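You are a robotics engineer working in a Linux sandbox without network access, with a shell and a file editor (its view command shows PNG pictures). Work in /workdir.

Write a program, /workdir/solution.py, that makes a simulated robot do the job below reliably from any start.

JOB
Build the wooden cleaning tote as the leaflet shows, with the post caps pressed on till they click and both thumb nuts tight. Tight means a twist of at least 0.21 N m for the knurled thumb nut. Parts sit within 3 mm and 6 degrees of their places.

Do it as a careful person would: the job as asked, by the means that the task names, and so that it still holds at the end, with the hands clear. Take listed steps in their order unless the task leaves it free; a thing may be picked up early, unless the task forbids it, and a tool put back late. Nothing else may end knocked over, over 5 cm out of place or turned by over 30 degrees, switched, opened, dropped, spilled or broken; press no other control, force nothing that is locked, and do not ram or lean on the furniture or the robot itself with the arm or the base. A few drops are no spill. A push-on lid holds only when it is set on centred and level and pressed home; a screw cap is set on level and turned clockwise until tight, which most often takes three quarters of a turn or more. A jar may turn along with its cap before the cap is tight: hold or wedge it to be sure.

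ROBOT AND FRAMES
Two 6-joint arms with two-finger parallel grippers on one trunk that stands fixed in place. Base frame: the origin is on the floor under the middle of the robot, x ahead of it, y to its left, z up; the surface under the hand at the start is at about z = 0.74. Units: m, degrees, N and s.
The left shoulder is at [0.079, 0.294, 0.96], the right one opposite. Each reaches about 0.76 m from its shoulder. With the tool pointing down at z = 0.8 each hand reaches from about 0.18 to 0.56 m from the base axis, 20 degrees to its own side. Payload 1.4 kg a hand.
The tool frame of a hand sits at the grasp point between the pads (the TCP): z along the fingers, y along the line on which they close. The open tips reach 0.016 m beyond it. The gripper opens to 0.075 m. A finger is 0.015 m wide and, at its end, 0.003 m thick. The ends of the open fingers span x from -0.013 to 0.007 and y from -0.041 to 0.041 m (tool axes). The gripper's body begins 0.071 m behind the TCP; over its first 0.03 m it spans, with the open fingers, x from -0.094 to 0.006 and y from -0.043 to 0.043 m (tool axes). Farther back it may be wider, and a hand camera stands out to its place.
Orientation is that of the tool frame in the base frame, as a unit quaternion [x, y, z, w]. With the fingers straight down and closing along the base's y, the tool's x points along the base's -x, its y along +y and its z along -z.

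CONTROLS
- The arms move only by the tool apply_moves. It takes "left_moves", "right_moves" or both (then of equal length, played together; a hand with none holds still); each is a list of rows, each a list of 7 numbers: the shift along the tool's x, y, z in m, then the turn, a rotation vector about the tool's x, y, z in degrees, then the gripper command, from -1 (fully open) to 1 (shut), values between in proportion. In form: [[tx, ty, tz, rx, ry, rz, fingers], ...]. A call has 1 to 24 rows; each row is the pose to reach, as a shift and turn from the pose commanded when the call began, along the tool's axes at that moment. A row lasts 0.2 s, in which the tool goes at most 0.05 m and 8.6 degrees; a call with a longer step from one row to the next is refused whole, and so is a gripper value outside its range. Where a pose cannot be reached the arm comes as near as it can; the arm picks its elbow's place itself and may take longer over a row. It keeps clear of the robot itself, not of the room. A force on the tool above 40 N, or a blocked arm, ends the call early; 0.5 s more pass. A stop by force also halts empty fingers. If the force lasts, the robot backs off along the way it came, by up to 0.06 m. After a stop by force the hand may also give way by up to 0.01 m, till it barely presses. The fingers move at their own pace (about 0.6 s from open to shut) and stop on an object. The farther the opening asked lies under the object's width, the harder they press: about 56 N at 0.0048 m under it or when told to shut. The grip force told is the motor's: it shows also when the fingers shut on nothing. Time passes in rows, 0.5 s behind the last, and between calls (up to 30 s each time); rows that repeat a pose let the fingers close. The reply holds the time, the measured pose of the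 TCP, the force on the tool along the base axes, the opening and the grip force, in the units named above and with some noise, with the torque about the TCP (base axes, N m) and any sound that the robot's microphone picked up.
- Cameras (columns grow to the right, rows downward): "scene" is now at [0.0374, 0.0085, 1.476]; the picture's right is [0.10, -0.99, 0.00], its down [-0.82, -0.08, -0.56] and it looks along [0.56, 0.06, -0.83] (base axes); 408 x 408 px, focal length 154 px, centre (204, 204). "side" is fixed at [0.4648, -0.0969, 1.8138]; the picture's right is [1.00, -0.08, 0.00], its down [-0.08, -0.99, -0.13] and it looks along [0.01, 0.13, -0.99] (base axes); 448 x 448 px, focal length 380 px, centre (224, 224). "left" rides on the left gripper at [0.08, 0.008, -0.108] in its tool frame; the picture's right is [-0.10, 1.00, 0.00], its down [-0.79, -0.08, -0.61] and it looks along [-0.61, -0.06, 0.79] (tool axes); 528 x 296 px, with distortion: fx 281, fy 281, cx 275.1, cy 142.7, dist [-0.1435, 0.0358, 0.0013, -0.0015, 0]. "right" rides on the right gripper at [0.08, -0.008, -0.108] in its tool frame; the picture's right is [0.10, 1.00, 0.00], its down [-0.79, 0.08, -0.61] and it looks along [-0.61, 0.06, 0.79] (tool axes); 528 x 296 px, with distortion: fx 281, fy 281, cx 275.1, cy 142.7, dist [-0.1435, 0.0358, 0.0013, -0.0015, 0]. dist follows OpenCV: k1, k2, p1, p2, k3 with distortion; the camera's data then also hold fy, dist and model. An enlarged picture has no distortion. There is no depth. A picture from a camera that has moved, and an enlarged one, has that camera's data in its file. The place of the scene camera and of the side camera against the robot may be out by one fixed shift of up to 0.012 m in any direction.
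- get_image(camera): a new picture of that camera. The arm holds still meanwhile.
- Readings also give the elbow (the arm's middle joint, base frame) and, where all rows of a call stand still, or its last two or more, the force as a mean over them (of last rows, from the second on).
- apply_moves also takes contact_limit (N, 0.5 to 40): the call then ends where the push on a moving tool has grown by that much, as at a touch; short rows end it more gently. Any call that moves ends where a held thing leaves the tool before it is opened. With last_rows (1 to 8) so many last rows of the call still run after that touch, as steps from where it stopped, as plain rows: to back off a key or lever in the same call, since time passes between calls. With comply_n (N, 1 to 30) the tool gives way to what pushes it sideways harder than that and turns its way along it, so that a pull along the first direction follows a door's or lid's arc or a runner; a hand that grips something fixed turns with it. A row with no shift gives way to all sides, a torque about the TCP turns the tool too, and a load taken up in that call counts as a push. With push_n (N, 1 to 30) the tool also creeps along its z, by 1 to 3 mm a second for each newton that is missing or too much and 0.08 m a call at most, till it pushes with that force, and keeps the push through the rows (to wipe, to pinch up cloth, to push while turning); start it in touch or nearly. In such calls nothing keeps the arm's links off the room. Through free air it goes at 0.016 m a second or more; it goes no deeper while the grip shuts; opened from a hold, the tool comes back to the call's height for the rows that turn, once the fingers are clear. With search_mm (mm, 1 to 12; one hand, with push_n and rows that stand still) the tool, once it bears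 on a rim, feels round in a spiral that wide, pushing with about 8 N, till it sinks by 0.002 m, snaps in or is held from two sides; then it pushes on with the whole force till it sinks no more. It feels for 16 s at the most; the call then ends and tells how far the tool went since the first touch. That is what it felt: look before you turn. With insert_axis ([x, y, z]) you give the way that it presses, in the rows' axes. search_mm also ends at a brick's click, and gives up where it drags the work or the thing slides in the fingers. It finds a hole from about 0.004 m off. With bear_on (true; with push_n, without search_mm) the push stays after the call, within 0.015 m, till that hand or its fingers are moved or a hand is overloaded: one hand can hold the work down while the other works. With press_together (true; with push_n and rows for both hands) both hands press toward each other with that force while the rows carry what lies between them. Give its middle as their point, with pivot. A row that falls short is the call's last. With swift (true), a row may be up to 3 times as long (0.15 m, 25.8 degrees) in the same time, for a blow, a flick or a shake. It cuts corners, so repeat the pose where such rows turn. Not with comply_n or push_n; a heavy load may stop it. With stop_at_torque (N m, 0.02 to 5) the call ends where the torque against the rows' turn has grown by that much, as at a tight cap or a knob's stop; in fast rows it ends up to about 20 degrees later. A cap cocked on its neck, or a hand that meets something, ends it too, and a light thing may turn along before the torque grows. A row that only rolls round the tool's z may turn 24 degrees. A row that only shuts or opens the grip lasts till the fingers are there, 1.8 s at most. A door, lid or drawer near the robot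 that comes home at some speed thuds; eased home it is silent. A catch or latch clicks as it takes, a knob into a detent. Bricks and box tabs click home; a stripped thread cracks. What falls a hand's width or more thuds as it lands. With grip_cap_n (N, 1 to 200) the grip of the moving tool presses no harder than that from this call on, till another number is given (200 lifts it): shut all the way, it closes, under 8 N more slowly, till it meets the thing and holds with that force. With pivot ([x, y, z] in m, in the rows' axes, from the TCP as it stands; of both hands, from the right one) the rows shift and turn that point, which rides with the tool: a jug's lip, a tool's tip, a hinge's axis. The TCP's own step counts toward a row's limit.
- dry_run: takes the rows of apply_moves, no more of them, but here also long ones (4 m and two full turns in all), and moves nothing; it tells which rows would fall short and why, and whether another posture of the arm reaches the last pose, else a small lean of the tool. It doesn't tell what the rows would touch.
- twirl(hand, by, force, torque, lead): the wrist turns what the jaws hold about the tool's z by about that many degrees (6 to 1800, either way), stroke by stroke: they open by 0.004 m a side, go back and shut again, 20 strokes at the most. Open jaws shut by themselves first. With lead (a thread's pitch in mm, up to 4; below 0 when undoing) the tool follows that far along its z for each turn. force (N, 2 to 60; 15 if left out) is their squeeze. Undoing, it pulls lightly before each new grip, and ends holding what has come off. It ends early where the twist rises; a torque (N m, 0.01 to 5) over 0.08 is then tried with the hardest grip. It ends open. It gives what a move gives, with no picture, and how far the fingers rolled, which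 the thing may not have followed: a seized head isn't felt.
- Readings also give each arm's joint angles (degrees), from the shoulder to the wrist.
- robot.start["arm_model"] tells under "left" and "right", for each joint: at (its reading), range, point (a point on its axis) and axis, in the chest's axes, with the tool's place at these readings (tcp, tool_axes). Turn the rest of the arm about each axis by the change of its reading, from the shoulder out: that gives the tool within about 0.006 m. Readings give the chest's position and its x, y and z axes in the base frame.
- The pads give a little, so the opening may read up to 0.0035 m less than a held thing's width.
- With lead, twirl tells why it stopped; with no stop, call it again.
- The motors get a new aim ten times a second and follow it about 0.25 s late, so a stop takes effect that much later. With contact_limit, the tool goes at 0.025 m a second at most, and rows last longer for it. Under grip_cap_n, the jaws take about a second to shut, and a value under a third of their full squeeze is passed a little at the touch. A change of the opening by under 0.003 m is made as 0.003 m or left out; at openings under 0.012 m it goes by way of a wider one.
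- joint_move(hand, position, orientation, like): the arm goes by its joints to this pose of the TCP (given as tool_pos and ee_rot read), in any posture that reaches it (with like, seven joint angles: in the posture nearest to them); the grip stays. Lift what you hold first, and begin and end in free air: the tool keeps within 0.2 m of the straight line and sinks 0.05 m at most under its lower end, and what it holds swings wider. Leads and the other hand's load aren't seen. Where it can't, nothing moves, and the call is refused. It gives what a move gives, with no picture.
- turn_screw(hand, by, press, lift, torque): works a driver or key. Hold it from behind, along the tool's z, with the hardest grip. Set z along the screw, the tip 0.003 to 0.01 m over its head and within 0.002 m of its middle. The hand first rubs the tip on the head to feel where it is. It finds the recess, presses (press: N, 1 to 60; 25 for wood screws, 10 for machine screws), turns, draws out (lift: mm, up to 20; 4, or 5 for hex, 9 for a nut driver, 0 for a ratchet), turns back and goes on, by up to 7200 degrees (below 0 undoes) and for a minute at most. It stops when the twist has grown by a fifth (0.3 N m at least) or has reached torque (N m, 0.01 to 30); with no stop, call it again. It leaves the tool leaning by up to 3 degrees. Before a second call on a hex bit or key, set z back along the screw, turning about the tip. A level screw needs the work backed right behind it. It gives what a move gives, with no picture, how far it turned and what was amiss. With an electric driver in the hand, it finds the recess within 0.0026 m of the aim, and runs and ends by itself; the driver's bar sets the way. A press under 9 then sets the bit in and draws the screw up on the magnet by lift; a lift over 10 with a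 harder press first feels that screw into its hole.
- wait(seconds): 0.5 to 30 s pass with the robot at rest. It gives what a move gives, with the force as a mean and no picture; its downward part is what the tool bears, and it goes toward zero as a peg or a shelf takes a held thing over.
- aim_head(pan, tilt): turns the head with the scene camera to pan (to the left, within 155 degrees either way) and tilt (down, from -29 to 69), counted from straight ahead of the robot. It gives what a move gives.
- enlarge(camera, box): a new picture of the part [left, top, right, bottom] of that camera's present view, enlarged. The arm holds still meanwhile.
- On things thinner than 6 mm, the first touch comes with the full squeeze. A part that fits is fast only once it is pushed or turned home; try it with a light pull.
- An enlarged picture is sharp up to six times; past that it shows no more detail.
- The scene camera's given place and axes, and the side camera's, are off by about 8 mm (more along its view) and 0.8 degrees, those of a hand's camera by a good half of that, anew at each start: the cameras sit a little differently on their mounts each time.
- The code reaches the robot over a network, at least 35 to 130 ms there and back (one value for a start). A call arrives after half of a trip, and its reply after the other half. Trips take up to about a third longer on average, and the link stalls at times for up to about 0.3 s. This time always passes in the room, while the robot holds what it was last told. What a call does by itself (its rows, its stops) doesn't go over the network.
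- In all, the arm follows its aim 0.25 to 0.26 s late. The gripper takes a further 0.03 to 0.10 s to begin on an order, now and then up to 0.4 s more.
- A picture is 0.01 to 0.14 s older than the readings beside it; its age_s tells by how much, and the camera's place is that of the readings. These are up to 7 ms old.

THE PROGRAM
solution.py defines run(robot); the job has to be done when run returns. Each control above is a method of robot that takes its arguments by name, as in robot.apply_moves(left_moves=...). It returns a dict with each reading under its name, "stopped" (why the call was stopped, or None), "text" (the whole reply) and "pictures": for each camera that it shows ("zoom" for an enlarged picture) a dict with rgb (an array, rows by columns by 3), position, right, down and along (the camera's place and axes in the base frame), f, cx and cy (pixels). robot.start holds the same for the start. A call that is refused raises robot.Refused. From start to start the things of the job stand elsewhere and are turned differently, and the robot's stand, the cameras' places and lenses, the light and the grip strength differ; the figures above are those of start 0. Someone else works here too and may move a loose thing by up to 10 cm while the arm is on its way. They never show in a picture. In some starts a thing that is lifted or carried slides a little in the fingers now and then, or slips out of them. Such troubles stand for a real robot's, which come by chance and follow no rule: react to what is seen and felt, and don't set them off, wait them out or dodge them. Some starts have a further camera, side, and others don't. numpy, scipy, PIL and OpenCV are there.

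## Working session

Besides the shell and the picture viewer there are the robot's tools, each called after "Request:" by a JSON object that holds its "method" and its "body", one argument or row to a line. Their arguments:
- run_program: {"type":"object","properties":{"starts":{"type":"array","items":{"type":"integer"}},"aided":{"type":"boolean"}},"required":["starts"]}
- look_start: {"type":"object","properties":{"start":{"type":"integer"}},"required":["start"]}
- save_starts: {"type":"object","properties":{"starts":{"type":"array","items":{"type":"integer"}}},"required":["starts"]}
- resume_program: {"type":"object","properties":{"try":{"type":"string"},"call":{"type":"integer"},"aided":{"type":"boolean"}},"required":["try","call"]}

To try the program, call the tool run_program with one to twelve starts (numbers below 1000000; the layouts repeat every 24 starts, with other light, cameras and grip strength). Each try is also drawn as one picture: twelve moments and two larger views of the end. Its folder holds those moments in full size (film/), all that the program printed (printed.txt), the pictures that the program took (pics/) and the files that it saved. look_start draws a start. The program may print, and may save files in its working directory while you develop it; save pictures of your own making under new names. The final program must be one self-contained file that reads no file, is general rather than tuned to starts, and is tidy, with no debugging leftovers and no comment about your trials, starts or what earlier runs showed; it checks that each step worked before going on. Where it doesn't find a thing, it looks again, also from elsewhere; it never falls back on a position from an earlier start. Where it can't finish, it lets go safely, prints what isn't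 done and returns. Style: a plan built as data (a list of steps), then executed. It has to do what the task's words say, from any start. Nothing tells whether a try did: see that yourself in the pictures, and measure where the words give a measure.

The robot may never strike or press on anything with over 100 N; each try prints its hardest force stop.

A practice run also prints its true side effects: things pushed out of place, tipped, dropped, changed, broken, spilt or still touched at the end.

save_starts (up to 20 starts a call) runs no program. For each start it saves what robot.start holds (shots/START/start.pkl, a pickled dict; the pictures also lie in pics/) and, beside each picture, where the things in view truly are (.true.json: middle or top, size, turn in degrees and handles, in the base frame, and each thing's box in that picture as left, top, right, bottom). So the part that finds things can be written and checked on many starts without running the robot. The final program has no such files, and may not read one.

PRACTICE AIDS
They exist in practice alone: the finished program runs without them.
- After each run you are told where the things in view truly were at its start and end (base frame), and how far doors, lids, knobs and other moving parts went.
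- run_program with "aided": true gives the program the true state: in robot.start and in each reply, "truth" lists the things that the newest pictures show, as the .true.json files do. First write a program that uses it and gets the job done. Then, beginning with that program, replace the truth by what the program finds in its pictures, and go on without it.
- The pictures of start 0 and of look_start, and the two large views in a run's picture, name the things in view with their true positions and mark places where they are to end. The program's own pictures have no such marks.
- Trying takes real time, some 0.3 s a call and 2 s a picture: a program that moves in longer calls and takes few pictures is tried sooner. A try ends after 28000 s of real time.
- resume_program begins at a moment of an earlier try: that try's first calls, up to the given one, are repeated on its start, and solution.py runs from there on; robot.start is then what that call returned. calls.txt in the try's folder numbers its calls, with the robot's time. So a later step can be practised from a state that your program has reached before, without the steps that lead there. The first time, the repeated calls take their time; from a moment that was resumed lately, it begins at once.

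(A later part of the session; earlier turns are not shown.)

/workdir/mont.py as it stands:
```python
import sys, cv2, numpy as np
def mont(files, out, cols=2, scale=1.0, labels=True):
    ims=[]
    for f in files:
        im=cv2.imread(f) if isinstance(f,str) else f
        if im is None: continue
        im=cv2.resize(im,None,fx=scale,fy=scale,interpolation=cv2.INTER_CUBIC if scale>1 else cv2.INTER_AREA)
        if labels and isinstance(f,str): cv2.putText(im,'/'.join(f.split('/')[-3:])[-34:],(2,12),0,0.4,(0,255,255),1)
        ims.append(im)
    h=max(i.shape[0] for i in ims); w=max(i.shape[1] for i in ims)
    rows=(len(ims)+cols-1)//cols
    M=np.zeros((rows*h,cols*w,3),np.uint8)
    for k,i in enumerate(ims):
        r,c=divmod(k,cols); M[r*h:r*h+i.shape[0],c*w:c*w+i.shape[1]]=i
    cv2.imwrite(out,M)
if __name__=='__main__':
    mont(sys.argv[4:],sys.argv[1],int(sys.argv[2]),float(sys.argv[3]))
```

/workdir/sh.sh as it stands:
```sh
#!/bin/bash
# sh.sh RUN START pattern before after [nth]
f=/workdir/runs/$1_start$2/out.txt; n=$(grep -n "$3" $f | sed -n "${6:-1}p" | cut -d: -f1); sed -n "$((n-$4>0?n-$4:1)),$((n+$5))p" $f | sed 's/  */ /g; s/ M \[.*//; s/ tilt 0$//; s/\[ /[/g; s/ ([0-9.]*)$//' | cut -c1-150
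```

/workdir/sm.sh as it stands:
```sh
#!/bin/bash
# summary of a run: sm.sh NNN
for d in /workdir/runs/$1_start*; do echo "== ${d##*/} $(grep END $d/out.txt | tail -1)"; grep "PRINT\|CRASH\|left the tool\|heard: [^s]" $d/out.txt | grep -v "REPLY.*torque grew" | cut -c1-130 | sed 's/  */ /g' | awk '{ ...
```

Request:
{"method": "run_program", "body": {
  "starts": [18,19,20,21,22,23]
}}

```text
start 18: the program ran to its end; ended at 1893 s after 1197 calls; force stops 0; side effects: none; picture: runs/025_start18/film.png
truly, at the start (base frame, m): tote base middle [0.518, 0.178, 0.834], turned -94.0 degrees; grooved post middle [0.552, -0.238, 0.78], turned 16.0 degrees; grooved post middle [0.348, -0.053, 0.78], turned 134.0 degrees; grooved post middle [0.551, -0.33, 0.78], turned -112.0 degrees; grooved post middle [0.451, -0.076, 0.78], turned -144.0 degrees; tote panel middle [0.429, 0.406, 0.783], turned -90.0 degrees; tote panel middle [0.497, 0.407, 0.783], turned -90.0 degrees; tote panel middle [0.531, 0.407, 0.783], turned -90.0 degrees; tote panel middle [0.633, 0.408, 0.783], turned -90.0 degrees; tote panel middle [0.463, 0.407, 0.783], turned -90.0 degrees; tote panel middle [0.599, 0.408, 0.783], turned -90.0 degrees; tote panel middle [0.565, 0.407, 0.783], turned -90.0 degrees; handle bar middle [0.339, 0.266, 0.747], turned 25.0 degrees; post cap middle [0.599, -0.171, 0.751], turned 10.0 degrees; post cap middle [0.311, -0.214, 0.751], turned 176.0 degrees; post cap middle [0.509, -0.06, 0.751], turned -50.0 degrees
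truly, at the end (base frame, m): tote base middle [0.36, 0.162, 0.834], turned -94.0 degrees; grooved post middle [0.423, 0.268, 0.79], turned 85.0 degrees; grooved post middle [0.407, 0.048, 0.79], turned 85.0 degrees; grooved post middle [0.313, 0.276, 0.79], turned 176.0 degrees; grooved post middle [0.297, 0.056, 0.79], turned -95.0 degrees; tote panel middle [0.302, 0.111, 0.792], turned 86.0 degrees; tote panel middle [0.309, 0.22, 0.792], turned 86.0 degrees; tote panel middle [0.411, 0.103, 0.792], turned 86.0 degrees; tote panel middle [0.419, 0.212, 0.792], turned -94.0 degrees; tote panel middle [0.352, 0.052, 0.792], turned 176.0 degrees; tote panel middle [0.369, 0.272, 0.792], turned 176.0 degrees; tote panel middle [0.36, 0.162, 0.792], turned 176.0 degrees; handle bar middle [0.361, 0.162, 0.912], turned 86.0 degrees; post cap middle [0.423, 0.268, 0.841], turned -102.0 degrees; post cap middle [0.297, 0.056, 0.841], turned -82.0 degrees; post cap middle [0.407, 0.048, 0.841], turned -29.0 degrees

start 19: the program ran to its end; ended at 1811 s after 1124 calls; force stops 0; side effects: none; picture: runs/025_start19/film.png
truly, at the start (base frame, m): tote base middle [0.663, 0.061, 0.834], turned -177.0 degrees; grooved post middle [0.5, -0.272, 0.78], turned -10.0 degrees; grooved post middle [0.353, -0.127, 0.78], turned 73.0 degrees; grooved post middle [0.485, -0.224, 0.78], turned 163.0 degrees; grooved post middle [0.401, -0.386, 0.78], turned 75.0 degrees; tote panel middle [0.406, 0.273, 0.783], turned -79.0 degrees; tote panel middle [0.472, 0.286, 0.783], turned -79.0 degrees; tote panel middle [0.506, 0.293, 0.783], turned -79.0 degrees; tote panel middle [0.606, 0.313, 0.783], turned -79.0 degrees; tote panel middle [0.439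, 0.279, 0.783], turned -79.0 degrees; tote panel middle [0.572, 0.306, 0.783], turned -79.0 degrees; tote panel middle [0.539, 0.299, 0.783], turned -79.0 degrees; handle bar middle [0.411, 0.082, 0.747], turned -170.0 degrees; post cap middle [0.333, -0.398, 0.751], turned 117.0 degrees; post cap middle [0.446, -0.501, 0.751], turned 134.0 degrees; post cap middle [0.367, -0.058, 0.751], turned 21.0 degrees
truly, at the end (base frame, m): tote base middle [0.36, 0.048, 0.834], turned 91.0 degrees; grooved post middle [0.413, 0.159, 0.79], turned 3.0 degrees; grooved post middle [0.416, -0.061, 0.79], turned 92.0 degrees; grooved post middle [0.307, -0.063, 0.79], turned 91.0 degrees; grooved post middle [0.304, 0.157, 0.79], turned 1.0 degrees; tote panel middle [0.414, 0.103, 0.792], turned -89.0 degrees; tote panel middle [0.306, -0.008, 0.792], turned -89.0 degrees; tote panel middle [0.416, -0.006, 0.792], turned -90.0 degrees; tote panel middle [0.305, 0.102, 0.792], turned -89.0 degrees; tote panel middle [0.362, -0.062, 0.792], turned 1.0 degrees; tote panel middle [0.359, 0.157, 0.792], turned 1.0 degrees; tote panel middle [0.36, 0.048, 0.792], turned 1.0 degrees; handle bar middle [0.36, 0.048, 0.912], turned -89.0 degrees; post cap middle [0.307, -0.063, 0.841], turned 89.0 degrees; post cap middle [0.303, 0.157, 0.841], turned -151.0 degrees; post cap middle [0.417, -0.061, 0.841], turned -99.0 degrees

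start 20: the program ran to its end; ended at 1762 s after 1121 calls; force stops 0; side effects: none; picture: runs/025_start20/film.png
truly, at the start (base frame, m): tote base middle [0.442, 0.118, 0.834], turned -164.0 degrees; grooved post middle [0.263, -0.426, 0.78], turned -44.0 degrees; grooved post middle [0.456, -0.238, 0.78], turned 51.0 degrees; grooved post middle [0.234, -0.204, 0.78], turned 45.0 degrees; grooved post middle [0.462, -0.395, 0.78], turned 137.0 degrees; tote panel middle [0.366, 0.3, 0.783], turned -63.0 degrees; tote panel middle [0.427, 0.331, 0.783], turned -63.0 degrees; tote panel middle [0.457, 0.346, 0.783], turned -63.0 degrees; tote panel middle [0.549, 0.392, 0.783], turned -63.0 degrees; tote panel middle [0.397, 0.315, 0.783], turned -63.0 degrees; tote panel middle [0.518, 0.376, 0.783], turned -63.0 degrees; tote panel middle [0.488, 0.361, 0.783], turned -63.0 degrees; handle bar middle [0.367, -0.099, 0.747], turned 34.0 degrees; post cap middle [0.213, -0.059, 0.751], turned 2.0 degrees; post cap middle [0.47, -0.08, 0.751], turned 175.0 degrees; post cap middle [0.307, -0.352, 0.751], turned 6.0 degrees
truly, at the end (base frame, m): tote base middle [0.335, -0.005, 0.834], turned -91.0 degrees; grooved post middle [0.387, -0.115, 0.79], turned -1.0 degrees; grooved post middle [0.282, 0.106, 0.79], turned 89.0 degrees; grooved post middle [0.278, -0.113, 0.79], turned -1.0 degrees; grooved post middle [0.391, 0.104, 0.79], turned 178.0 degrees; tote panel middle [0.279, -0.059, 0.792], turned -91.0 degrees; tote panel middle [0.39, 0.049, 0.792], turned -91.0 degrees; tote panel middle [0.281, 0.052, 0.792], turned -91.0 degrees; tote panel middle [0.388, -0.061, 0.792], turned -91.0 degrees; tote panel middle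 [0.337, 0.105, 0.792], turned -1.0 degrees; tote panel middle [0.332, -0.114, 0.792], turned -1.0 degrees; tote panel middle [0.334, -0.005, 0.792], turned -1.0 degrees; handle bar middle [0.335, -0.005, 0.912], turned -91.0 degrees; post cap middle [0.392, 0.104, 0.841], turned 64.0 degrees; post cap middle [0.282, 0.106, 0.841], turned 49.0 degrees; post cap middle [0.278, -0.114, 0.841], turned 156.0 degrees

start 21: the program ran to its end; ended at 1287 s after 819 calls; force stops 0; side effects: none; picture: runs/025_start21/film.png
truly, at the start (base frame, m): tote base middle [0.514, 0.082, 0.834], turned 102.0 degrees; grooved post middle [0.443, -0.296, 0.78], turned -63.0 degrees; grooved post middle [0.708, 0.07, 0.78], turned -134.0 degrees; grooved post middle [0.573, -0.271, 0.78], turned 76.0 degrees; grooved post middle [0.55, -0.418, 0.78], turned 161.0 degrees; tote panel middle [0.394, 0.336, 0.783], turned -79.0 degrees; tote panel middle [0.461, 0.349, 0.783], turned -79.0 degrees; tote panel middle [0.494, 0.356, 0.783], turned -79.0 degrees; tote panel middle [0.594, 0.376, 0.783], turned -79.0 degrees; tote panel middle [0.427, 0.342, 0.783], turned -79.0 degrees; tote panel middle [0.561, 0.369, 0.783], turned -79.0 degrees; tote panel middle [0.527, 0.362, 0.783], turned -79.0 degrees; handle bar middle [0.364, 0.045, 0.747], turned 166.0 degrees; post cap middle [0.463, -0.212, 0.751], turned 146.0 degrees; post cap middle [0.618, -0.44, 0.751], turned 60.0 degrees; post cap middle [0.562, -0.124, 0.751], turned -111.0 degrees
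truly, at the end (base frame, m): tote base middle [0.388, 0.08, 0.834], turned 88.0 degrees; grooved post middle [0.438, -0.032, 0.79], turned -90.0 degrees; grooved post middle [0.337, 0.192, 0.79], turned -179.0 degrees; grooved post middle [0.447, 0.188, 0.79], turned 89.0 degrees; grooved post middle [0.328, -0.028, 0.79], turned 177.0 degrees; tote panel middle [0.335, 0.137, 0.792], turned -93.0 degrees; tote panel middle [0.331, 0.027, 0.792], turned 88.0 degrees; tote panel middle [0.441, 0.023, 0.792], turned -92.0 degrees; tote panel middle [0.445, 0.133, 0.792], turned -92.0 degrees; tote panel middle [0.383, -0.031, 0.792], turned -2.0 degrees; tote panel middle [0.393, 0.19, 0.792], turned -2.0 degrees; tote panel middle [0.388, 0.079, 0.792], turned 178.0 degrees; handle bar middle [0.425, 0.467, 0.747], turned -90.0 degrees; post cap middle [0.329, -0.028, 0.841], turned -66.0 degrees; post cap middle [0.344, -0.134, 0.751], turned 32.0 degrees; post cap middle [0.447, 0.188, 0.841], turned 6.0 degrees

start 22: the program ran to its end; ended at 822 s after 517 calls; force stops 0; side effects: none; picture: runs/025_start22/film.png
truly, at the start (base frame, m): tote base middle [0.482, 0.034, 0.834], turned -83.0 degrees; grooved post middle [0.24, 0.074, 0.78], turned -13.0 degrees; grooved post middle [0.372, -0.259, 0.78], turned 165.0 degrees; grooved post middle [0.265, -0.056, 0.78], turned 94.0 degrees; grooved post middle [0.281, -0.234, 0.78], turned -52.0 degrees; tote panel middle [0.445, 0.326, 0.783], turned -111.0 degrees; tote panel middle [0.509, 0.302, 0.783], turned -111.0 degrees; tote panel middle [0.541, 0.29, 0.783], turned -111.0 degrees; tote panel middle [0.636, 0.255, 0.783], turned -111.0 degrees; tote panel middle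 [0.477, 0.314, 0.783], turned -111.0 degrees; tote panel middle [0.604, 0.267, 0.783], turned -111.0 degrees; tote panel middle [0.573, 0.279, 0.783], turned -111.0 degrees; handle bar middle [0.341, 0.089, 0.747], turned 176.0 degrees; post cap middle [0.323, -0.358, 0.751], turned 176.0 degrees; post cap middle [0.456, -0.331, 0.751], turned -144.0 degrees; post cap middle [0.277, -0.157, 0.751], turned 3.0 degrees
truly, at the end (base frame, m): tote base middle [0.384, 0.082, 0.834], turned -112.0 degrees; grooved post middle [0.393, -0.04, 0.79], turned -112.0 degrees; grooved post middle [0.374, 0.204, 0.79], turned -24.0 degrees; grooved post middle [0.291, 0.0, 0.79], turned 158.0 degrees; grooved post middle [0.476, 0.162, 0.79], turned -23.0 degrees; tote panel middle [0.336, 0.324, 0.783], turned -112.0 degrees; tote panel middle [0.311, 0.051, 0.792], turned 67.0 degrees; tote panel middle [0.414, 0.01, 0.792], turned 68.0 degrees; tote panel middle [0.456, 0.112, 0.792], turned -113.0 degrees; tote panel middle [0.371, 0.317, 0.783], turned -112.0 degrees; tote panel middle [0.498, 0.268, 0.783], turned -112.0 degrees; tote panel middle [0.384, 0.082, 0.792], turned 158.0 degrees; handle bar middle [0.374, 0.439, 0.747], turned -89.0 degrees; post cap middle [0.323, -0.358, 0.751], turned 176.0 degrees; post cap middle [0.456, -0.331, 0.751], turned -144.0 degrees; post cap middle [0.277, -0.157, 0.751], turned 3.0 degrees

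start 23: the program ran to its end; ended at 1683 s after 1055 calls; force stops 0; side effects: none; picture: runs/025_start23/film.png
truly, at the start (base frame, m): tote base middle [0.478, 0.121, 0.834], turned 82.0 degrees; grooved post middle [0.516, -0.299, 0.78], turned -179.0 degrees; grooved post middle [0.533, -0.184, 0.78], turned -123.0 degrees; grooved post middle [0.499, -0.064, 0.78], turned 12.0 degrees; grooved post middle [0.474, -0.329, 0.78], turned 106.0 degrees; tote panel middle [0.281, 0.38, 0.783], turned -100.0 degrees; tote panel middle [0.348, 0.368, 0.783], turned -100.0 degrees; tote panel middle [0.381, 0.362, 0.783], turned -100.0 degrees; tote panel middle [0.482, 0.344, 0.783], turned -100.0 degrees; tote panel middle [0.315, 0.374, 0.783], turned -100.0 degrees; tote panel middle [0.448, 0.35, 0.783], turned -100.0 degrees; tote panel middle [0.415, 0.356, 0.783], turned -100.0 degrees; handle bar middle [0.295, -0.014, 0.747], turned 111.0 degrees; post cap middle [0.566, -0.423, 0.751], turned -20.0 degrees; post cap middle [0.43, -0.116, 0.751], turned 62.0 degrees; post cap middle [0.256, -0.211, 0.751], turned 76.0 degrees
truly, at the end (base frame, m): tote base middle [0.391, 0.115, 0.834], turned 67.0 degrees; grooved post middle [0.384, 0.238, 0.79], turned -24.0 degrees; grooved post middle [0.398, -0.008, 0.79], turned 157.0 degrees; grooved post middle [0.485, 0.193, 0.79], turned 67.0 degrees; grooved post middle [0.296, 0.035, 0.79], turned 66.0 degrees; tote panel middle [0.463, 0.143, 0.792], turned -114.0 degrees; tote panel middle [0.318, 0.085, 0.792], turned 67.0 degrees; tote panel middle [0.42, 0.042, 0.792], turned 67.0 degrees; tote panel middle [0.362, 0.186, 0.792], turned -113.0 degrees; tote panel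 middle [0.434, 0.216, 0.792], turned 156.0 degrees; tote panel middle [0.348, 0.013, 0.792], turned 157.0 degrees; tote panel middle [0.39, 0.115, 0.792], turned 157.0 degrees; handle bar middle [0.391, 0.114, 0.912], turned -113.0 degrees; post cap middle [0.384, 0.238, 0.841], turned 106.0 degrees; post cap middle [0.398, -0.008, 0.841], turned -172.0 degrees; post cap middle [0.297, 0.036, 0.841], turned 38.0 degrees
```

```bash
cd /workdir; ./sm.sh 025 16
```

```text
== 025_start18 [1197 1893] END real 2024 cpu 243
[ 431 661] PRINT put in the white side panel 2: something holds the hand back
[ 496 754] PRINT put in the white side panel 3: the panel stands otherwise than was thought
[ 614 921] PRINT put in the blue end panel 2: the panel stands otherwise than was thought
[ 722 1076] PRINT put in the post cap 3: something has been moved
[1169 1858] PRINT put the rack back: something holds the hand back
[1197 1893] PRINT The tote is built.
== 025_start19 [1124 1811] END real 1989 cpu 241
[1124 1811] PRINT The tote is built.
== 025_start20 [1121 1762] END real 1960 cpu 227
[ 115 200] PRINT put in the corner post 1: the post stands otherwise than was thought
[ 163 276] PRINT put in the corner post 2: the post stands otherwise than was thought
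[ 245 388] PRINT put in the corner post 4: the post stands otherwise than was thought
[1121 1762] PRINT The tote is built.
== 025_start21 [ 819 1287] END real 1386 cpu 206
[ 74 131] PRINT draw the rack within reach: the rack does not come along
[ 739 1134] PRINT put in the post cap 4: the cap cannot be made out
[ 742 1140] PRINT put in the post cap 4: something has been moved
[ 764 1171] PRINT put in the post cap 4: the cap cannot be made out in the fingers
[ 801 1255] PRINT put away the held part: the cap cannot be made out in the fingers
[ 806 1264] PRINT set down the held part: the cap cannot be made out in the fingers
[ 819 1287] PRINT Not done: put in the post cap 4; put in the handle bar; screw on the thumb nut 1; screw on the thumb nut 2; put 
== 025_start22 [ 517  822] END real 884 cpu 154
[ 298 465] PRINT put in the yellow divider: the panel is not yellow
[ 299 469] PRINT put in the yellow divider: no yellow divider is to be seen
[ 418 638] PRINT put in the white side panel 3: the panel is not white
[ 461 700] PRINT put in the white side panel 4: the panel is not white
[ 465 707] PRINT put in the white side panel 4: the panel cannot be made out
[ 517 822] PRINT Not done: put in the white side panel 4; put in the blue end panel 1; put in the blue end panel 2; put in the po
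== 025_start23 [1055 1683] END real 1847 cpu 230
[1055 1683] PRINT The tote is built.
```

```bash
cd /workdir && grep "rack\|STEP\|PRINT" runs/025_start22/out.txt | sed 's/  */ /g' | cut -c1-130 | head -44
```

```text
[ 0 0] STEP survey the table real 0 cpu 1
[ 11 10] see#2 rack True s0.85 e2447 su1 tier0/1 None d [-0.2 0.2 -0.4 0.1 0. -0. ] 
[ 11 10] find rack True [538.6 282.6 737.4] (10.4)
[ 11 10] STEP calibrate the arms real 148 cpu 48
[ 47 93] STEP look for hidden parts real 203 cpu 54
[ 47 93] STEP draw the rack within reach real 203 cpu 54
[ 47 93] best_haul rack 1.3 left [537.7 290.4] -> [450.2 290.4] turn 0 blockers [] (0.0)
[ 51 106] see#31 rack True s0.68 e1598 su7 tier0/3 None d [ 6.9 0.2 -1. -0.3 -0. -1. ] 
[ 62 116] see#33 rack True s0.62 e1203 su0 tier0/3 None d [-0.9 1.7 -0.2 -0.4 0.1 -0.1] 
[ 64 119] see#34 rack True s0.64 e1275 su1 tier0/3 None d [-1.6 1.7 -1.4 -0.9 -0.1 -0.1] 
[ 66 121] see#35 rack True s0.54 e893 su2 tier0/3 None d [-3.6 0.4 -2. -0.6 0.2 0.3] 
[ 68 122] see#36 rack True s0.55 e942 su1 tier0/3 None d [ 0.1 -0.2 -0.6 -0.9 0.2 -0. ] 
[ 70 124] see#37 rack True s0.55 e940 su0 tier0/3 None d [-0. -0. -1.4 -0.2 0.1 0.1] 
[ 72 126] see#38 rack True s0.60 e1142 su0 tier0/3 None d [ 0.6 0.2 0.1 -0.5 -0.1 -0.2] 
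[ 74 128] see#39 rack True s0.54 e923 su2 tier0/3 None d [-1.1 0.4 -2.2 -0.6 -0.3 0.3] 
[ 76 130] see#40 rack True s0.51 e793 su1 tier0/3 None d [-0.4 0.6 -1.9 -0.3 0.3 0.3] 
[ 78 132] see#41 rack True s0.52 e865 su1 tier0/3 None d [ 1.9 0.2 0.6 0.6 -0.2 -0.7] 
[ 82 138] see#42 rack True s0.62 e832 su15 tier0/3 None d [ 8. 10.3 0.4 -0.3 -0.1 -1. ] 
[ 82 138] STEP set the base within reach real 254 cpu 64
[ 135 205] STEP put in the corner post 1 real 320 cpu 75
[ 169 261] STEP put in the corner post 2 real 366 cpu 80
[ 209 323] STEP put in the corner post 3 real 425 cpu 86
[ 240 365] STEP put in the corner post 4 real 468 cpu 91
[ 295 452] STEP lay out the parts that the tote would hem in real 546 cpu 99
[ 295 452] STEP put in the yellow divider real 559 cpu 107
[ 297 465] see#125 rack True s0.46 e955 su2 tier0/3 None d [ 1.4 2.1 -0.4 0.1 -0.1 -0. ] 
[ 298 465] PRINT put in the yellow divider: the panel is not yellow
[ 299 469] PRINT put in the yellow divider: no yellow divider is to be seen
[ 302 472] see#128 rack True s0.56 e1501 su1 tier0/3 None d [-0.1 0.5 -0.1 -0. 0.1 0. ] 
[ 309 479] see#131 rack True s0.49 e1200 su2 tier0/1 None d [ 0.9 -0.5 -1. -0.3 0. -0.1] 
[ 311 482] see#133 rack True s0.50 e1141 su2 tier0/1 None d [ 0.3 -0.4 0.7 -0.1 -0. 0. ] 
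[ 341 526] STEP put in the white side panel 1 real 633 cpu 114
[ 343 532] see#142 rack True s0.54 e1383 su2 tier0/3 None d [ 2. -0.6 -1.2 -0.2 -0.2 -0. ] 
[ 350 540] see#146 rack True s0.50 e1236 su2 tier0/1 None d [ 0. -0.9 -0.6 -0.1 -0. 0.2] 
[ 352 543] see#148 rack True s0.51 e1149 su2 tier0/1 None d [ 1.3 -0.2 0.3 -0. -0.1 -0.1] 
[ 380 582] STEP put in the white side panel 2 real 685 cpu 121
[ 382 587] see#157 rack True s0.51 e1089 su0 tier0/3 None d [ 0.7 -0.5 -0.5 -0.1 -0.1 -0.1] 
[ 388 594] see#161 rack True s0.54 e1175 su2 tier0/1 None d [ 2.1 0.4 -0.6 -0. -0.2 -0.1] 
[ 390 597] see#163 rack True s0.52 e1058 su2 tier0/1 None d [ 0.6 -0.4 0.4 -0. -0. -0.1] 
[ 415 633] STEP put in the white side panel 3 real 734 cpu 128
[ 417 638] see#172 rack True s0.56 e1166 su2 tier0/3 None d [ 0.3 -0.3 -1.3 -0.1 0. -0.1] 
[ 418 638] PRINT put in the white side panel 3: the panel is not white
[ 421 646] see#176 rack True s0.53 e1206 su5 tier0/3 None d [ 3.1 0.6 -1.2 -0. -0.2 -0.2] 
[ 426 652] see#179 rack True s0.47 e902 su1 tier0/1 None d [ 0. -0.4 -1. -0.1 -0.1 0. ] 
```

```bash
cd /workdir && ./sh.sh 025 21 "the cap cannot be made out" 6 46 | grep -v "route" | cut -c1-125
```

```text
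[736 1128] swing l p[78. 515. 980.] q[86. -3. 107. 78. 0. 3.]
[737 1134] swing r p[622. -442. 807.] q[-14. 61. 53. 39. -0. 2.]
[738 1134] see#287 cap True s0.76 e166 su4 tier1/2 brown d [12.3 1.5 0.1 -0.2 -0.3 0. ] 
[739 1134] see#288 cap False s0.10 e-124 su3 tier0/1 white d [0.7 0. 1.2 -0. -0.2 0. ] 
[739 1134] PRINT put in the post cap 4: the cap cannot be made out
[740 1137] recover missing []
[740 1137] carry inf None
[740 1137] ferry cap [639.7 -444.1] 3.4 right [350. -110.]
[741 1140] swing r p[637. -445. 809.] q[-18. 57. 65. 22. -22. -25.]
[742 1140] see#289 cap False s0.22 e-31 su39 tier0/3 white d [9.8 4.5 12.1 0.3 -1.8 0.4] 
[742 1140] PRINT put in the post cap 4: something has been moved
[744 1149] swing r p[80. -518. 975.] q[-85. -3. 108. 77. -1. 1.]
[752 1149] see#290 base True s0.73 e3059 su4 tier0/1 brown d [0.1 -0. 1.1 -0.1 -0.1 0.2] 
[752 1149] see#291 rack True s0.79 e2027 su21 tier0/1 None d [-2.3 0. 0.3 0. 0.1 0.2] 
[752 1149] see#292 bar True s0.88 e310 su2 tier0/1 brown d [-0.1 0.2 -0.1 -0. -0. 0.2] 
[752 1149] see#293 nut True s0.87 e115 su0 tier0/1 yellow d [0. -0. -0. 0. -0. 0.] 
[752 1149] see#294 nut True s0.89 e104 su0 tier0/1 yellow d [0. 0. -0. 0. 0. 0.] 
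[752 1149] find leaflet False
[752 1149] see#295 cap True s0.87 e101 su0 tier0/1 brown d [0.1 -0. -0.1 -0. -0. 0. ] 
[752 1149] find cap True [709.3 -452.4 747.1]
[752 1149] survey missing []
[752 1149] recover missing []
[752 1149] carry inf None
[752 1149] ferry cap [709.3 -452.4] 15.5 right [350. -110.]
[754 1162] swing r p[702. -453. 811.] q[-13. 71. 40. 28. -7. -32.]
[755 1162] see#296 cap True s0.70 e145 su3 tier0/3 brown d [2.1 -0.3 0.3 -0.1 -0.3 -0.1] 
[756 1162] see#297 cap True s0.73 e266 su4 tier0/1 brown d [-0.2 0.4 0.7 -0.3 -0. 0. ] 
[759 1166] settle True [-0.7 1.7 -4.5]
[762 1170] settle True [0.6 -0.5 1. ]
[763 1171] grip 25.7
[764 1171] see#298 cap False s0.34 e23 su14 tier0/3 white d [3.1 -0.4 3.3 1.2 -1. 0. ] 
[764 1171] PRINT put in the post cap 4: the cap cannot be made out in the fingers
[765 1173] recover missing []
[767 1182] .35 [1.2 2.7 39.3] lag [-2.2 1.3 -6.8] F [-0.5 -1.5 0.7]
[767 1182] swing r p[345. 187. 887.] q[65. 44. 70. 31. 24. 30.]
[768 1182] see#299 base True s0.64 e733 su7 tier0/3 None d [-2.1 -1.5 2.3 -0.2 0.7 0.1] 
[769 1182] see#300 cap True s0.43 e58 su16 tier2/3 brown d [-2. 1. -5.4 5.3 -4.2 0.2] 
[769 1182] see#301 base True s0.65 e633 su4 tier0/3 brown d [-0.8 -1.1 -0.1 -0.4 0. 0.2] 
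[770 1186] .8 [-0.4 1. 23.1] lag [-0.8 0.1 1.5] F [1.1 2.8 0.8]
[770 1186] settle True [1. 0.4 0.1 1. 0.4 0.1]
[771 1187] .2 [0.6 -0. 15.6] lag [0.1 0.6 -0.6] F [-1.2 -0.5 0.4]
[771 1187] settle True [-0. -0.6 0.6 -0. -0.6 0.6]
[772 1187] see#302 cap False s0.35 e20 su1 tier0/3 brown d [-0.1 -0.1 -0.1 -0. -0.1 -0. ] 
[772 1187] PRINT put in the post cap 4: the cap cannot be made out in the fingers
[773 1190] recover missing []
[774 1192] .5 [-1.2 -6.5 27.1] lag [5.8 -1.4 5.1] F [3. 9.7 0.8]
```

```bash
cd /workdir && d=runs/025_start22; e=runs/025_start21; python3 mont.py tmp/m.jpg 3 0.66 $d/o0031.jpg $d/o0042.jpg $d/o0125.jpg $e/o0287.jpg $e/o0298.jpg $e/o0300.jpg; python3 mont.py tmp/m2.jpg 1 0.8 $d/o0002.jpg
```

```text
(no output)
```

View /workdir/tmp/m.jpg

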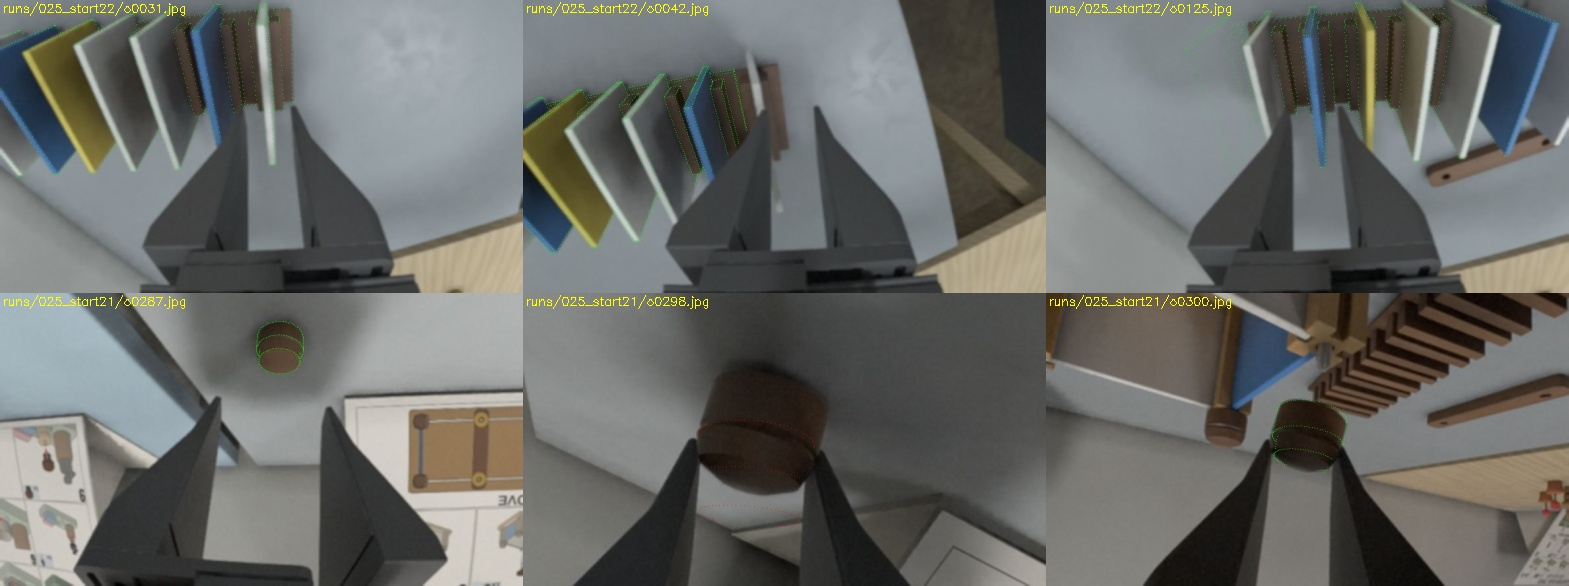

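View /workdir/tmp/m2.jpg

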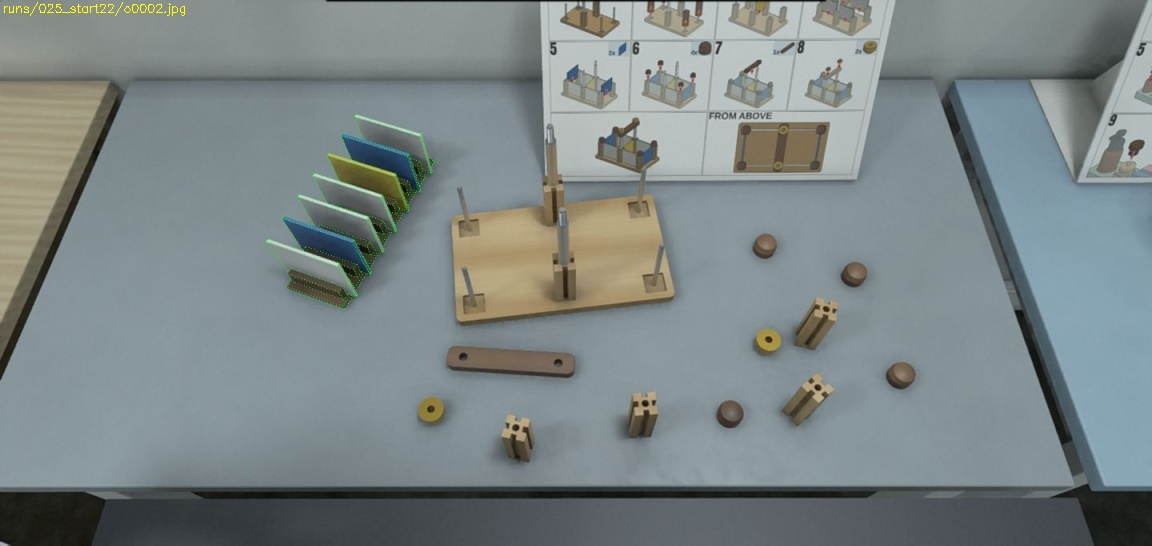

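```bash
cd /workdir && d=runs/025_start22; python3 mont.py tmp/m.jpg 3 0.66 $d/o0033.jpg $d/o0036.jpg $d/o0041.jpg;  ./sh.sh 025 21 "does not come along" 22 8 | grep -v route | cut -c1-110
```

```text
[47 94] STEP look for hidden parts real 184 cpu 50
[47 94] STEP draw the rack within reach real 184 cpu 50
[47 94] best_haul rack 1.3 left [504. 355.8] -> [429. 315.8] turn 0 blockers []
[49 102] swing r p[80. -514. 979.] q[-85. -3. 108. 77. -0. 2.]
[51 109] swing l p[403. 346. 855.] q[1. 24. 105. 54. 0. 82.]
[52 109] see#31 rack True s0.63 e1445 su2 tier0/3 None d [1.4 -1.3 -0.4 -0.2 0.2 -0.2] 
[53 109] see#32 panel True s0.78 e378 su5 tier0/1 white d [-0.5 -0.1 -0.1 0.2 0.2 0.2] 
[53 109] settle True [1.1 0.8 5.7]
[55 114] settle True [-0.3 -0.5 -0.2]
[56 115] grip 3.6
[56 115] settle True [0. 0. 0.]
[58 116] see#33 rack True s0.55 e944 su1 tier0/3 None d [-1.2 0.9 -1.4 -0.6 0.4 0. ] 
[60 118] see#34 rack True s0.55 e947 su4 tier0/3 None d [-7.2 3.1 -1.6 -0.7 0.5 0.1] 
[62 120] see#35 rack True s0.49 e686 su3 tier0/3 None d [-0.9 0.3 -2.1 -1.3 0.6 -0.2] 
[64 122] see#36 rack True s0.49 e712 su1 tier0/3 None d [-1.2 0.7 1.3 -0.1 0.1 0. ] 
[66 124] see#37 rack True s0.48 e659 su0 tier0/3 None d [-0.9 -0. -0.9 -0.3 0.1 0.1] 
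[68 126] see#38 rack True s0.47 e661 su1 tier0/3 None d [-1.2 0.6 -1.5 0.6 0.3 -0. ] 
[70 127] see#39 rack True s0.45 e579 su1 tier0/3 None d [-1. 0.6 -0.6 0.7 0.4 0. ] 
[72 129] see#40 rack True s0.46 e570 su1 tier0/3 None d [-0.4 0.9 -1.2 0.6 0.4 -0.3] 
[74 131] see#41 rack False s0.41 e396 su1 tier0/3 None d [-0.5 0.8 0.7 1. 0.1 -0.2] 
[74 131] PRINT draw the rack within reach: the rack does not come along
[75 132] grip 19.9
[78 143] swing l p[77. 512. 978.] q[86. -3. 108. 78. -1. 3.]
[86 143] see#42 base True s0.86 e2196 su1 tier0/1 wood d [-0. -0.1 0.2 0. 0. -0. ] 
[86 143] see#43 bar True s0.89 e375 su0 tier0/1 brown d [-0. 0.1 -0.1 0. -0. -0. ] 
[86 143] see#44 post True s0.92 e500 su0 tier0/1 wood d [0. -0. -0.1 0. 0. -0. ] 
[86 143] see#45 post True s0.90 e428 su0 tier0/1 wood d [0. 0. -0. 0. 0. 0.] 
[86 143] see#46 post True s0.89 e421 su0 tier0/1 wood d [0. -0. -0. -0. 0. -0.] 
```

View /workdir/tmp/m.jpg

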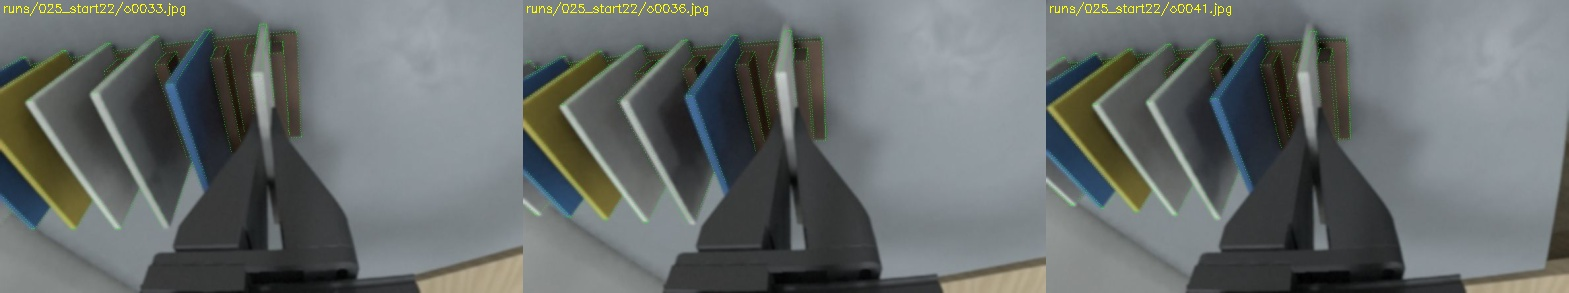

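```bash
cd /workdir && ./sh.sh 025 18 "holds the hand back" 12 5 | grep -v route | cut -c1-120; echo; ./sh.sh 025 18 "holds the hand back" 9 5 2 | cut -c1-120; echo;  for k in 1 2; do ./sh.sh 025 18 "stands otherwise" 3 0 $k | cut -c1-120; done;  for k in 1 2 3; do ./sh.sh 025 20 "stands otherwise" 4 0 $k | cut -c1-110; done; grep -h "rack False\|base False" runs/02[2-5]*/out.txt | grep see# | awk '{for(i=1;i<=NF;i++) if($i=="False") printf "%s %s %s; ", $(i-1),$(i+1),$(i+2)}'
```

```text
[422 652] swing l p[289. 105. 923.] q[-48. 12. 103. 60. -1. 47.]
[423 652] see#171 base True s0.84 e651 su2 tier0/1 brown d [-1.9 -2.4 -1.1 -0.4 0.1 0.5] 
[424 652] see#172 panel True s0.86 e261 su10 tier0/1 white d [-0.5 0.1 0.6 -0.1 -0.7 0.1] 
[424 652] see#173 base True s0.80 e665 su28 tier0/1 brown d [1.5 2.7 0.8 0.2 -0.2 -0.2] 
[425 655] .3 [10.5 -0.1 91.4 10.5 -0.7 90.6] lag [0.1 -2.7 0. ] F [-0.9 1.2 1.4]
[426 656] .1 [11.9 -1.1 90.5 11.9 -1.4 90. ] lag [0.7 -3.6 0.9] F [-1.1 -0.2 -0.6]
[427 656] .1 [12.8 -0.6 90.2 12.8 -0.5 90. ] lag [0.7 -4. 1.6] F [-0.3 1.6 -1. ]
[427 656] settle True [-0.6 1. -0.8 -0.4 1. -1. ]
[428 658] .4 [11.5 2.6 86.1 11.4 2.3 89.3] lag [-1.4 9.5 -4.9] F [3. -5. 5.8]
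[429 659] .1 [10.4 2.4 85.3 10.3 2.2 88.9] lag [-2.5 15.2 -7.7] F [1. -4. 5.8]
[430 659] .1 [8.8 2.5 84.7 8.8 2. 87.8] lag [-3.7 20.2 -9.5] F [0.7 -2.9 8. ]
[431 661] .4 [11.5 2.4 84.9 11.4 1.8 88.6] lag [0.4 2.3 -0.5] F [1.2 -1.3 2.1]
[431 661] PRINT put in the white side panel 2: something holds the hand back
[432 663] recover missing []
[434 672] .34 [-1.5 3. 99.1 -1.5 4. 99.6] lag [-2.4 -0.7 -4.7] F [0.8 0.7 0.1]
[434 672] swing l p[374. 394. 910.] q[24. 17. 101. 58. 1. -64.]
[435 672] see#174 panel True s0.82 e240 su3 tier1/2 white d [-1.6 -0.1 -4.3 0.2 2.8 -0. ] 

[1161 1844] grip 49.7
[1161 1844] turn_once True n32
[1162 1846] STEP put the rack back real 1985 cpu 235
[1162 1846] best_haul rack 0.6 left [404.4 401.3] -> [518. 407.3] turn 2 blockers []
[1162 1846] route room 37 mid 36 34 via [-18 -3 105 54 1 -38 6 -1 103 46 -2 -24]
[1163 1851] swing l p[373. 401. 819.] q[25. 25. 112. 39. -0. -63.]
[1164 1851] see#404 rack True s0.70 e2277 su2 tier0/3 None d [-0.3 -0.2 -0.8 -0.1 0.3 -0.3] 
[1164 1851] see base None
[1165 1853] settle True [-0.9 -1.2 1.7]
[1169 1858] PRINT put the rack back: something holds the hand back
[1170 1862] recover missing []
[1170 1862] best_haul rack 0.6 left [404.3 401.3] -> [518. 407.3] turn 2 blockers []
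[1170 1862] route room 40 mid 40 34 via [26 19 104 57 0 -62 27 20 112 49 0 -62]
[1171 1864] swing l p[342. 405. 823.] q[28. 19. 119. 37. -1. -61.]
[1172 1864] see#406 rack True s0.72 e2301 su0 tier0/1 None d [0.1 0.3 -0.3 0. 0.1 -0.1] 

[495 754] see#197 rack True s0.56 e1103 su3 tier1/3 None d [-0.8 0.4 -1.9 -0.6 -0.2 0.2] 
[495 754] see#198 bar True s0.87 e212 su5 tier0/1 brown d [2.5 1.7 0.1 0.2 -0.4 -0. ] 
[496 754] see#199 panel True s0.80 e355 su6 tier1/2 white d [-22.2 1. 0.3 1.4 0.2 -0.1] 
[496 754] PRINT put in the white side panel 3: the panel stands otherwise than was thought
[613 921] see base None
[613 921] see#246 bar True s0.87 e193 su4 tier0/1 brown d [-0.4 0.1 0.3 0.2 0.1 0.1] 
[614 921] see#247 panel True s0.85 e410 su5 tier1/2 blue d [-16. -1.1 -0.1 3.3 -0.2 0.2] 
[614 921] PRINT put in the blue end panel 2: the panel stands otherwise than was thought
[114 200] see#54 post True s0.67 e414 su7 tier1/3 wood d [1.7 11.4 -1.8 -0.6 -0.2 1.2] 
[114 200] see base None
[114 200] see#56 bar True s0.75 e210 su5 tier0/1 brown d [2.6 0.8 0.9 0.3 -0.4 0.1] 
[115 200] see#57 post True s0.69 e617 su4 tier0/1 wood d [0.4 0.4 -0.1 0. -0.1 0.3] 
[115 200] PRINT put in the corner post 1: the post stands otherwise than was thought
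[159 268] route room 24 mid 40 22 via [31 23 65 52 14 67 -5 15 94 36 16 44]
[161 276] swing r p[453. -391. 860.] q[-12. 21. 110. 24. 13. 28.]
[162 276] see#71 post True s0.70 e339 su6 tier1/3 wood d [1.9 16.1 -0.7 0.2 -0. -0.4] 
[163 276] see#72 post True s0.72 e537 su1 tier0/1 wood d [0.2 0.2 -0.1 -0. 0. 0.2] 
[163 276] PRINT put in the corner post 2: the post stands otherwise than was thought
[244 388] see#98 post True s0.77 e500 su8 tier1/2 wood d [0.7 16.1 0. -0.5 -0.2 -0.9] 
[244 388] see#99 cap True s0.79 e120 su6 tier1/2 brown d [8.6 14.8 -0.2 0. -0.1 0.1] 
[244 388] see#100 cap True s0.79 e108 su5 tier1/2 brown d [8.7 12.9 0.1 -0.1 -0.1 0.2] 
[245 388] see#101 post True s0.82 e847 su2 tier0/1 wood d [-0.1 0.4 -0. -0.1 0. 0.4] 
[245 388] PRINT put in the corner post 4: the post stands otherwise than was thought
rack s0.40 e380; rack s0.41 e668; rack s0.41 e728; base s0.33 e47; rack s0.11 e-626; rack s0.10 e-437; rack s0.20 e-145; rack s0.31 e18; rack s0.15 e-184; rack s0.06 e-520; rack s0.08 e-609; rack s0.10 e-424; rack s0.22 e-139; rack s0.29 e-13; rack s0.22 e-71; rack s0.20 e-291; rack s0.76 e508; rack s0.30 e4; rack s0.41 e396; 
```

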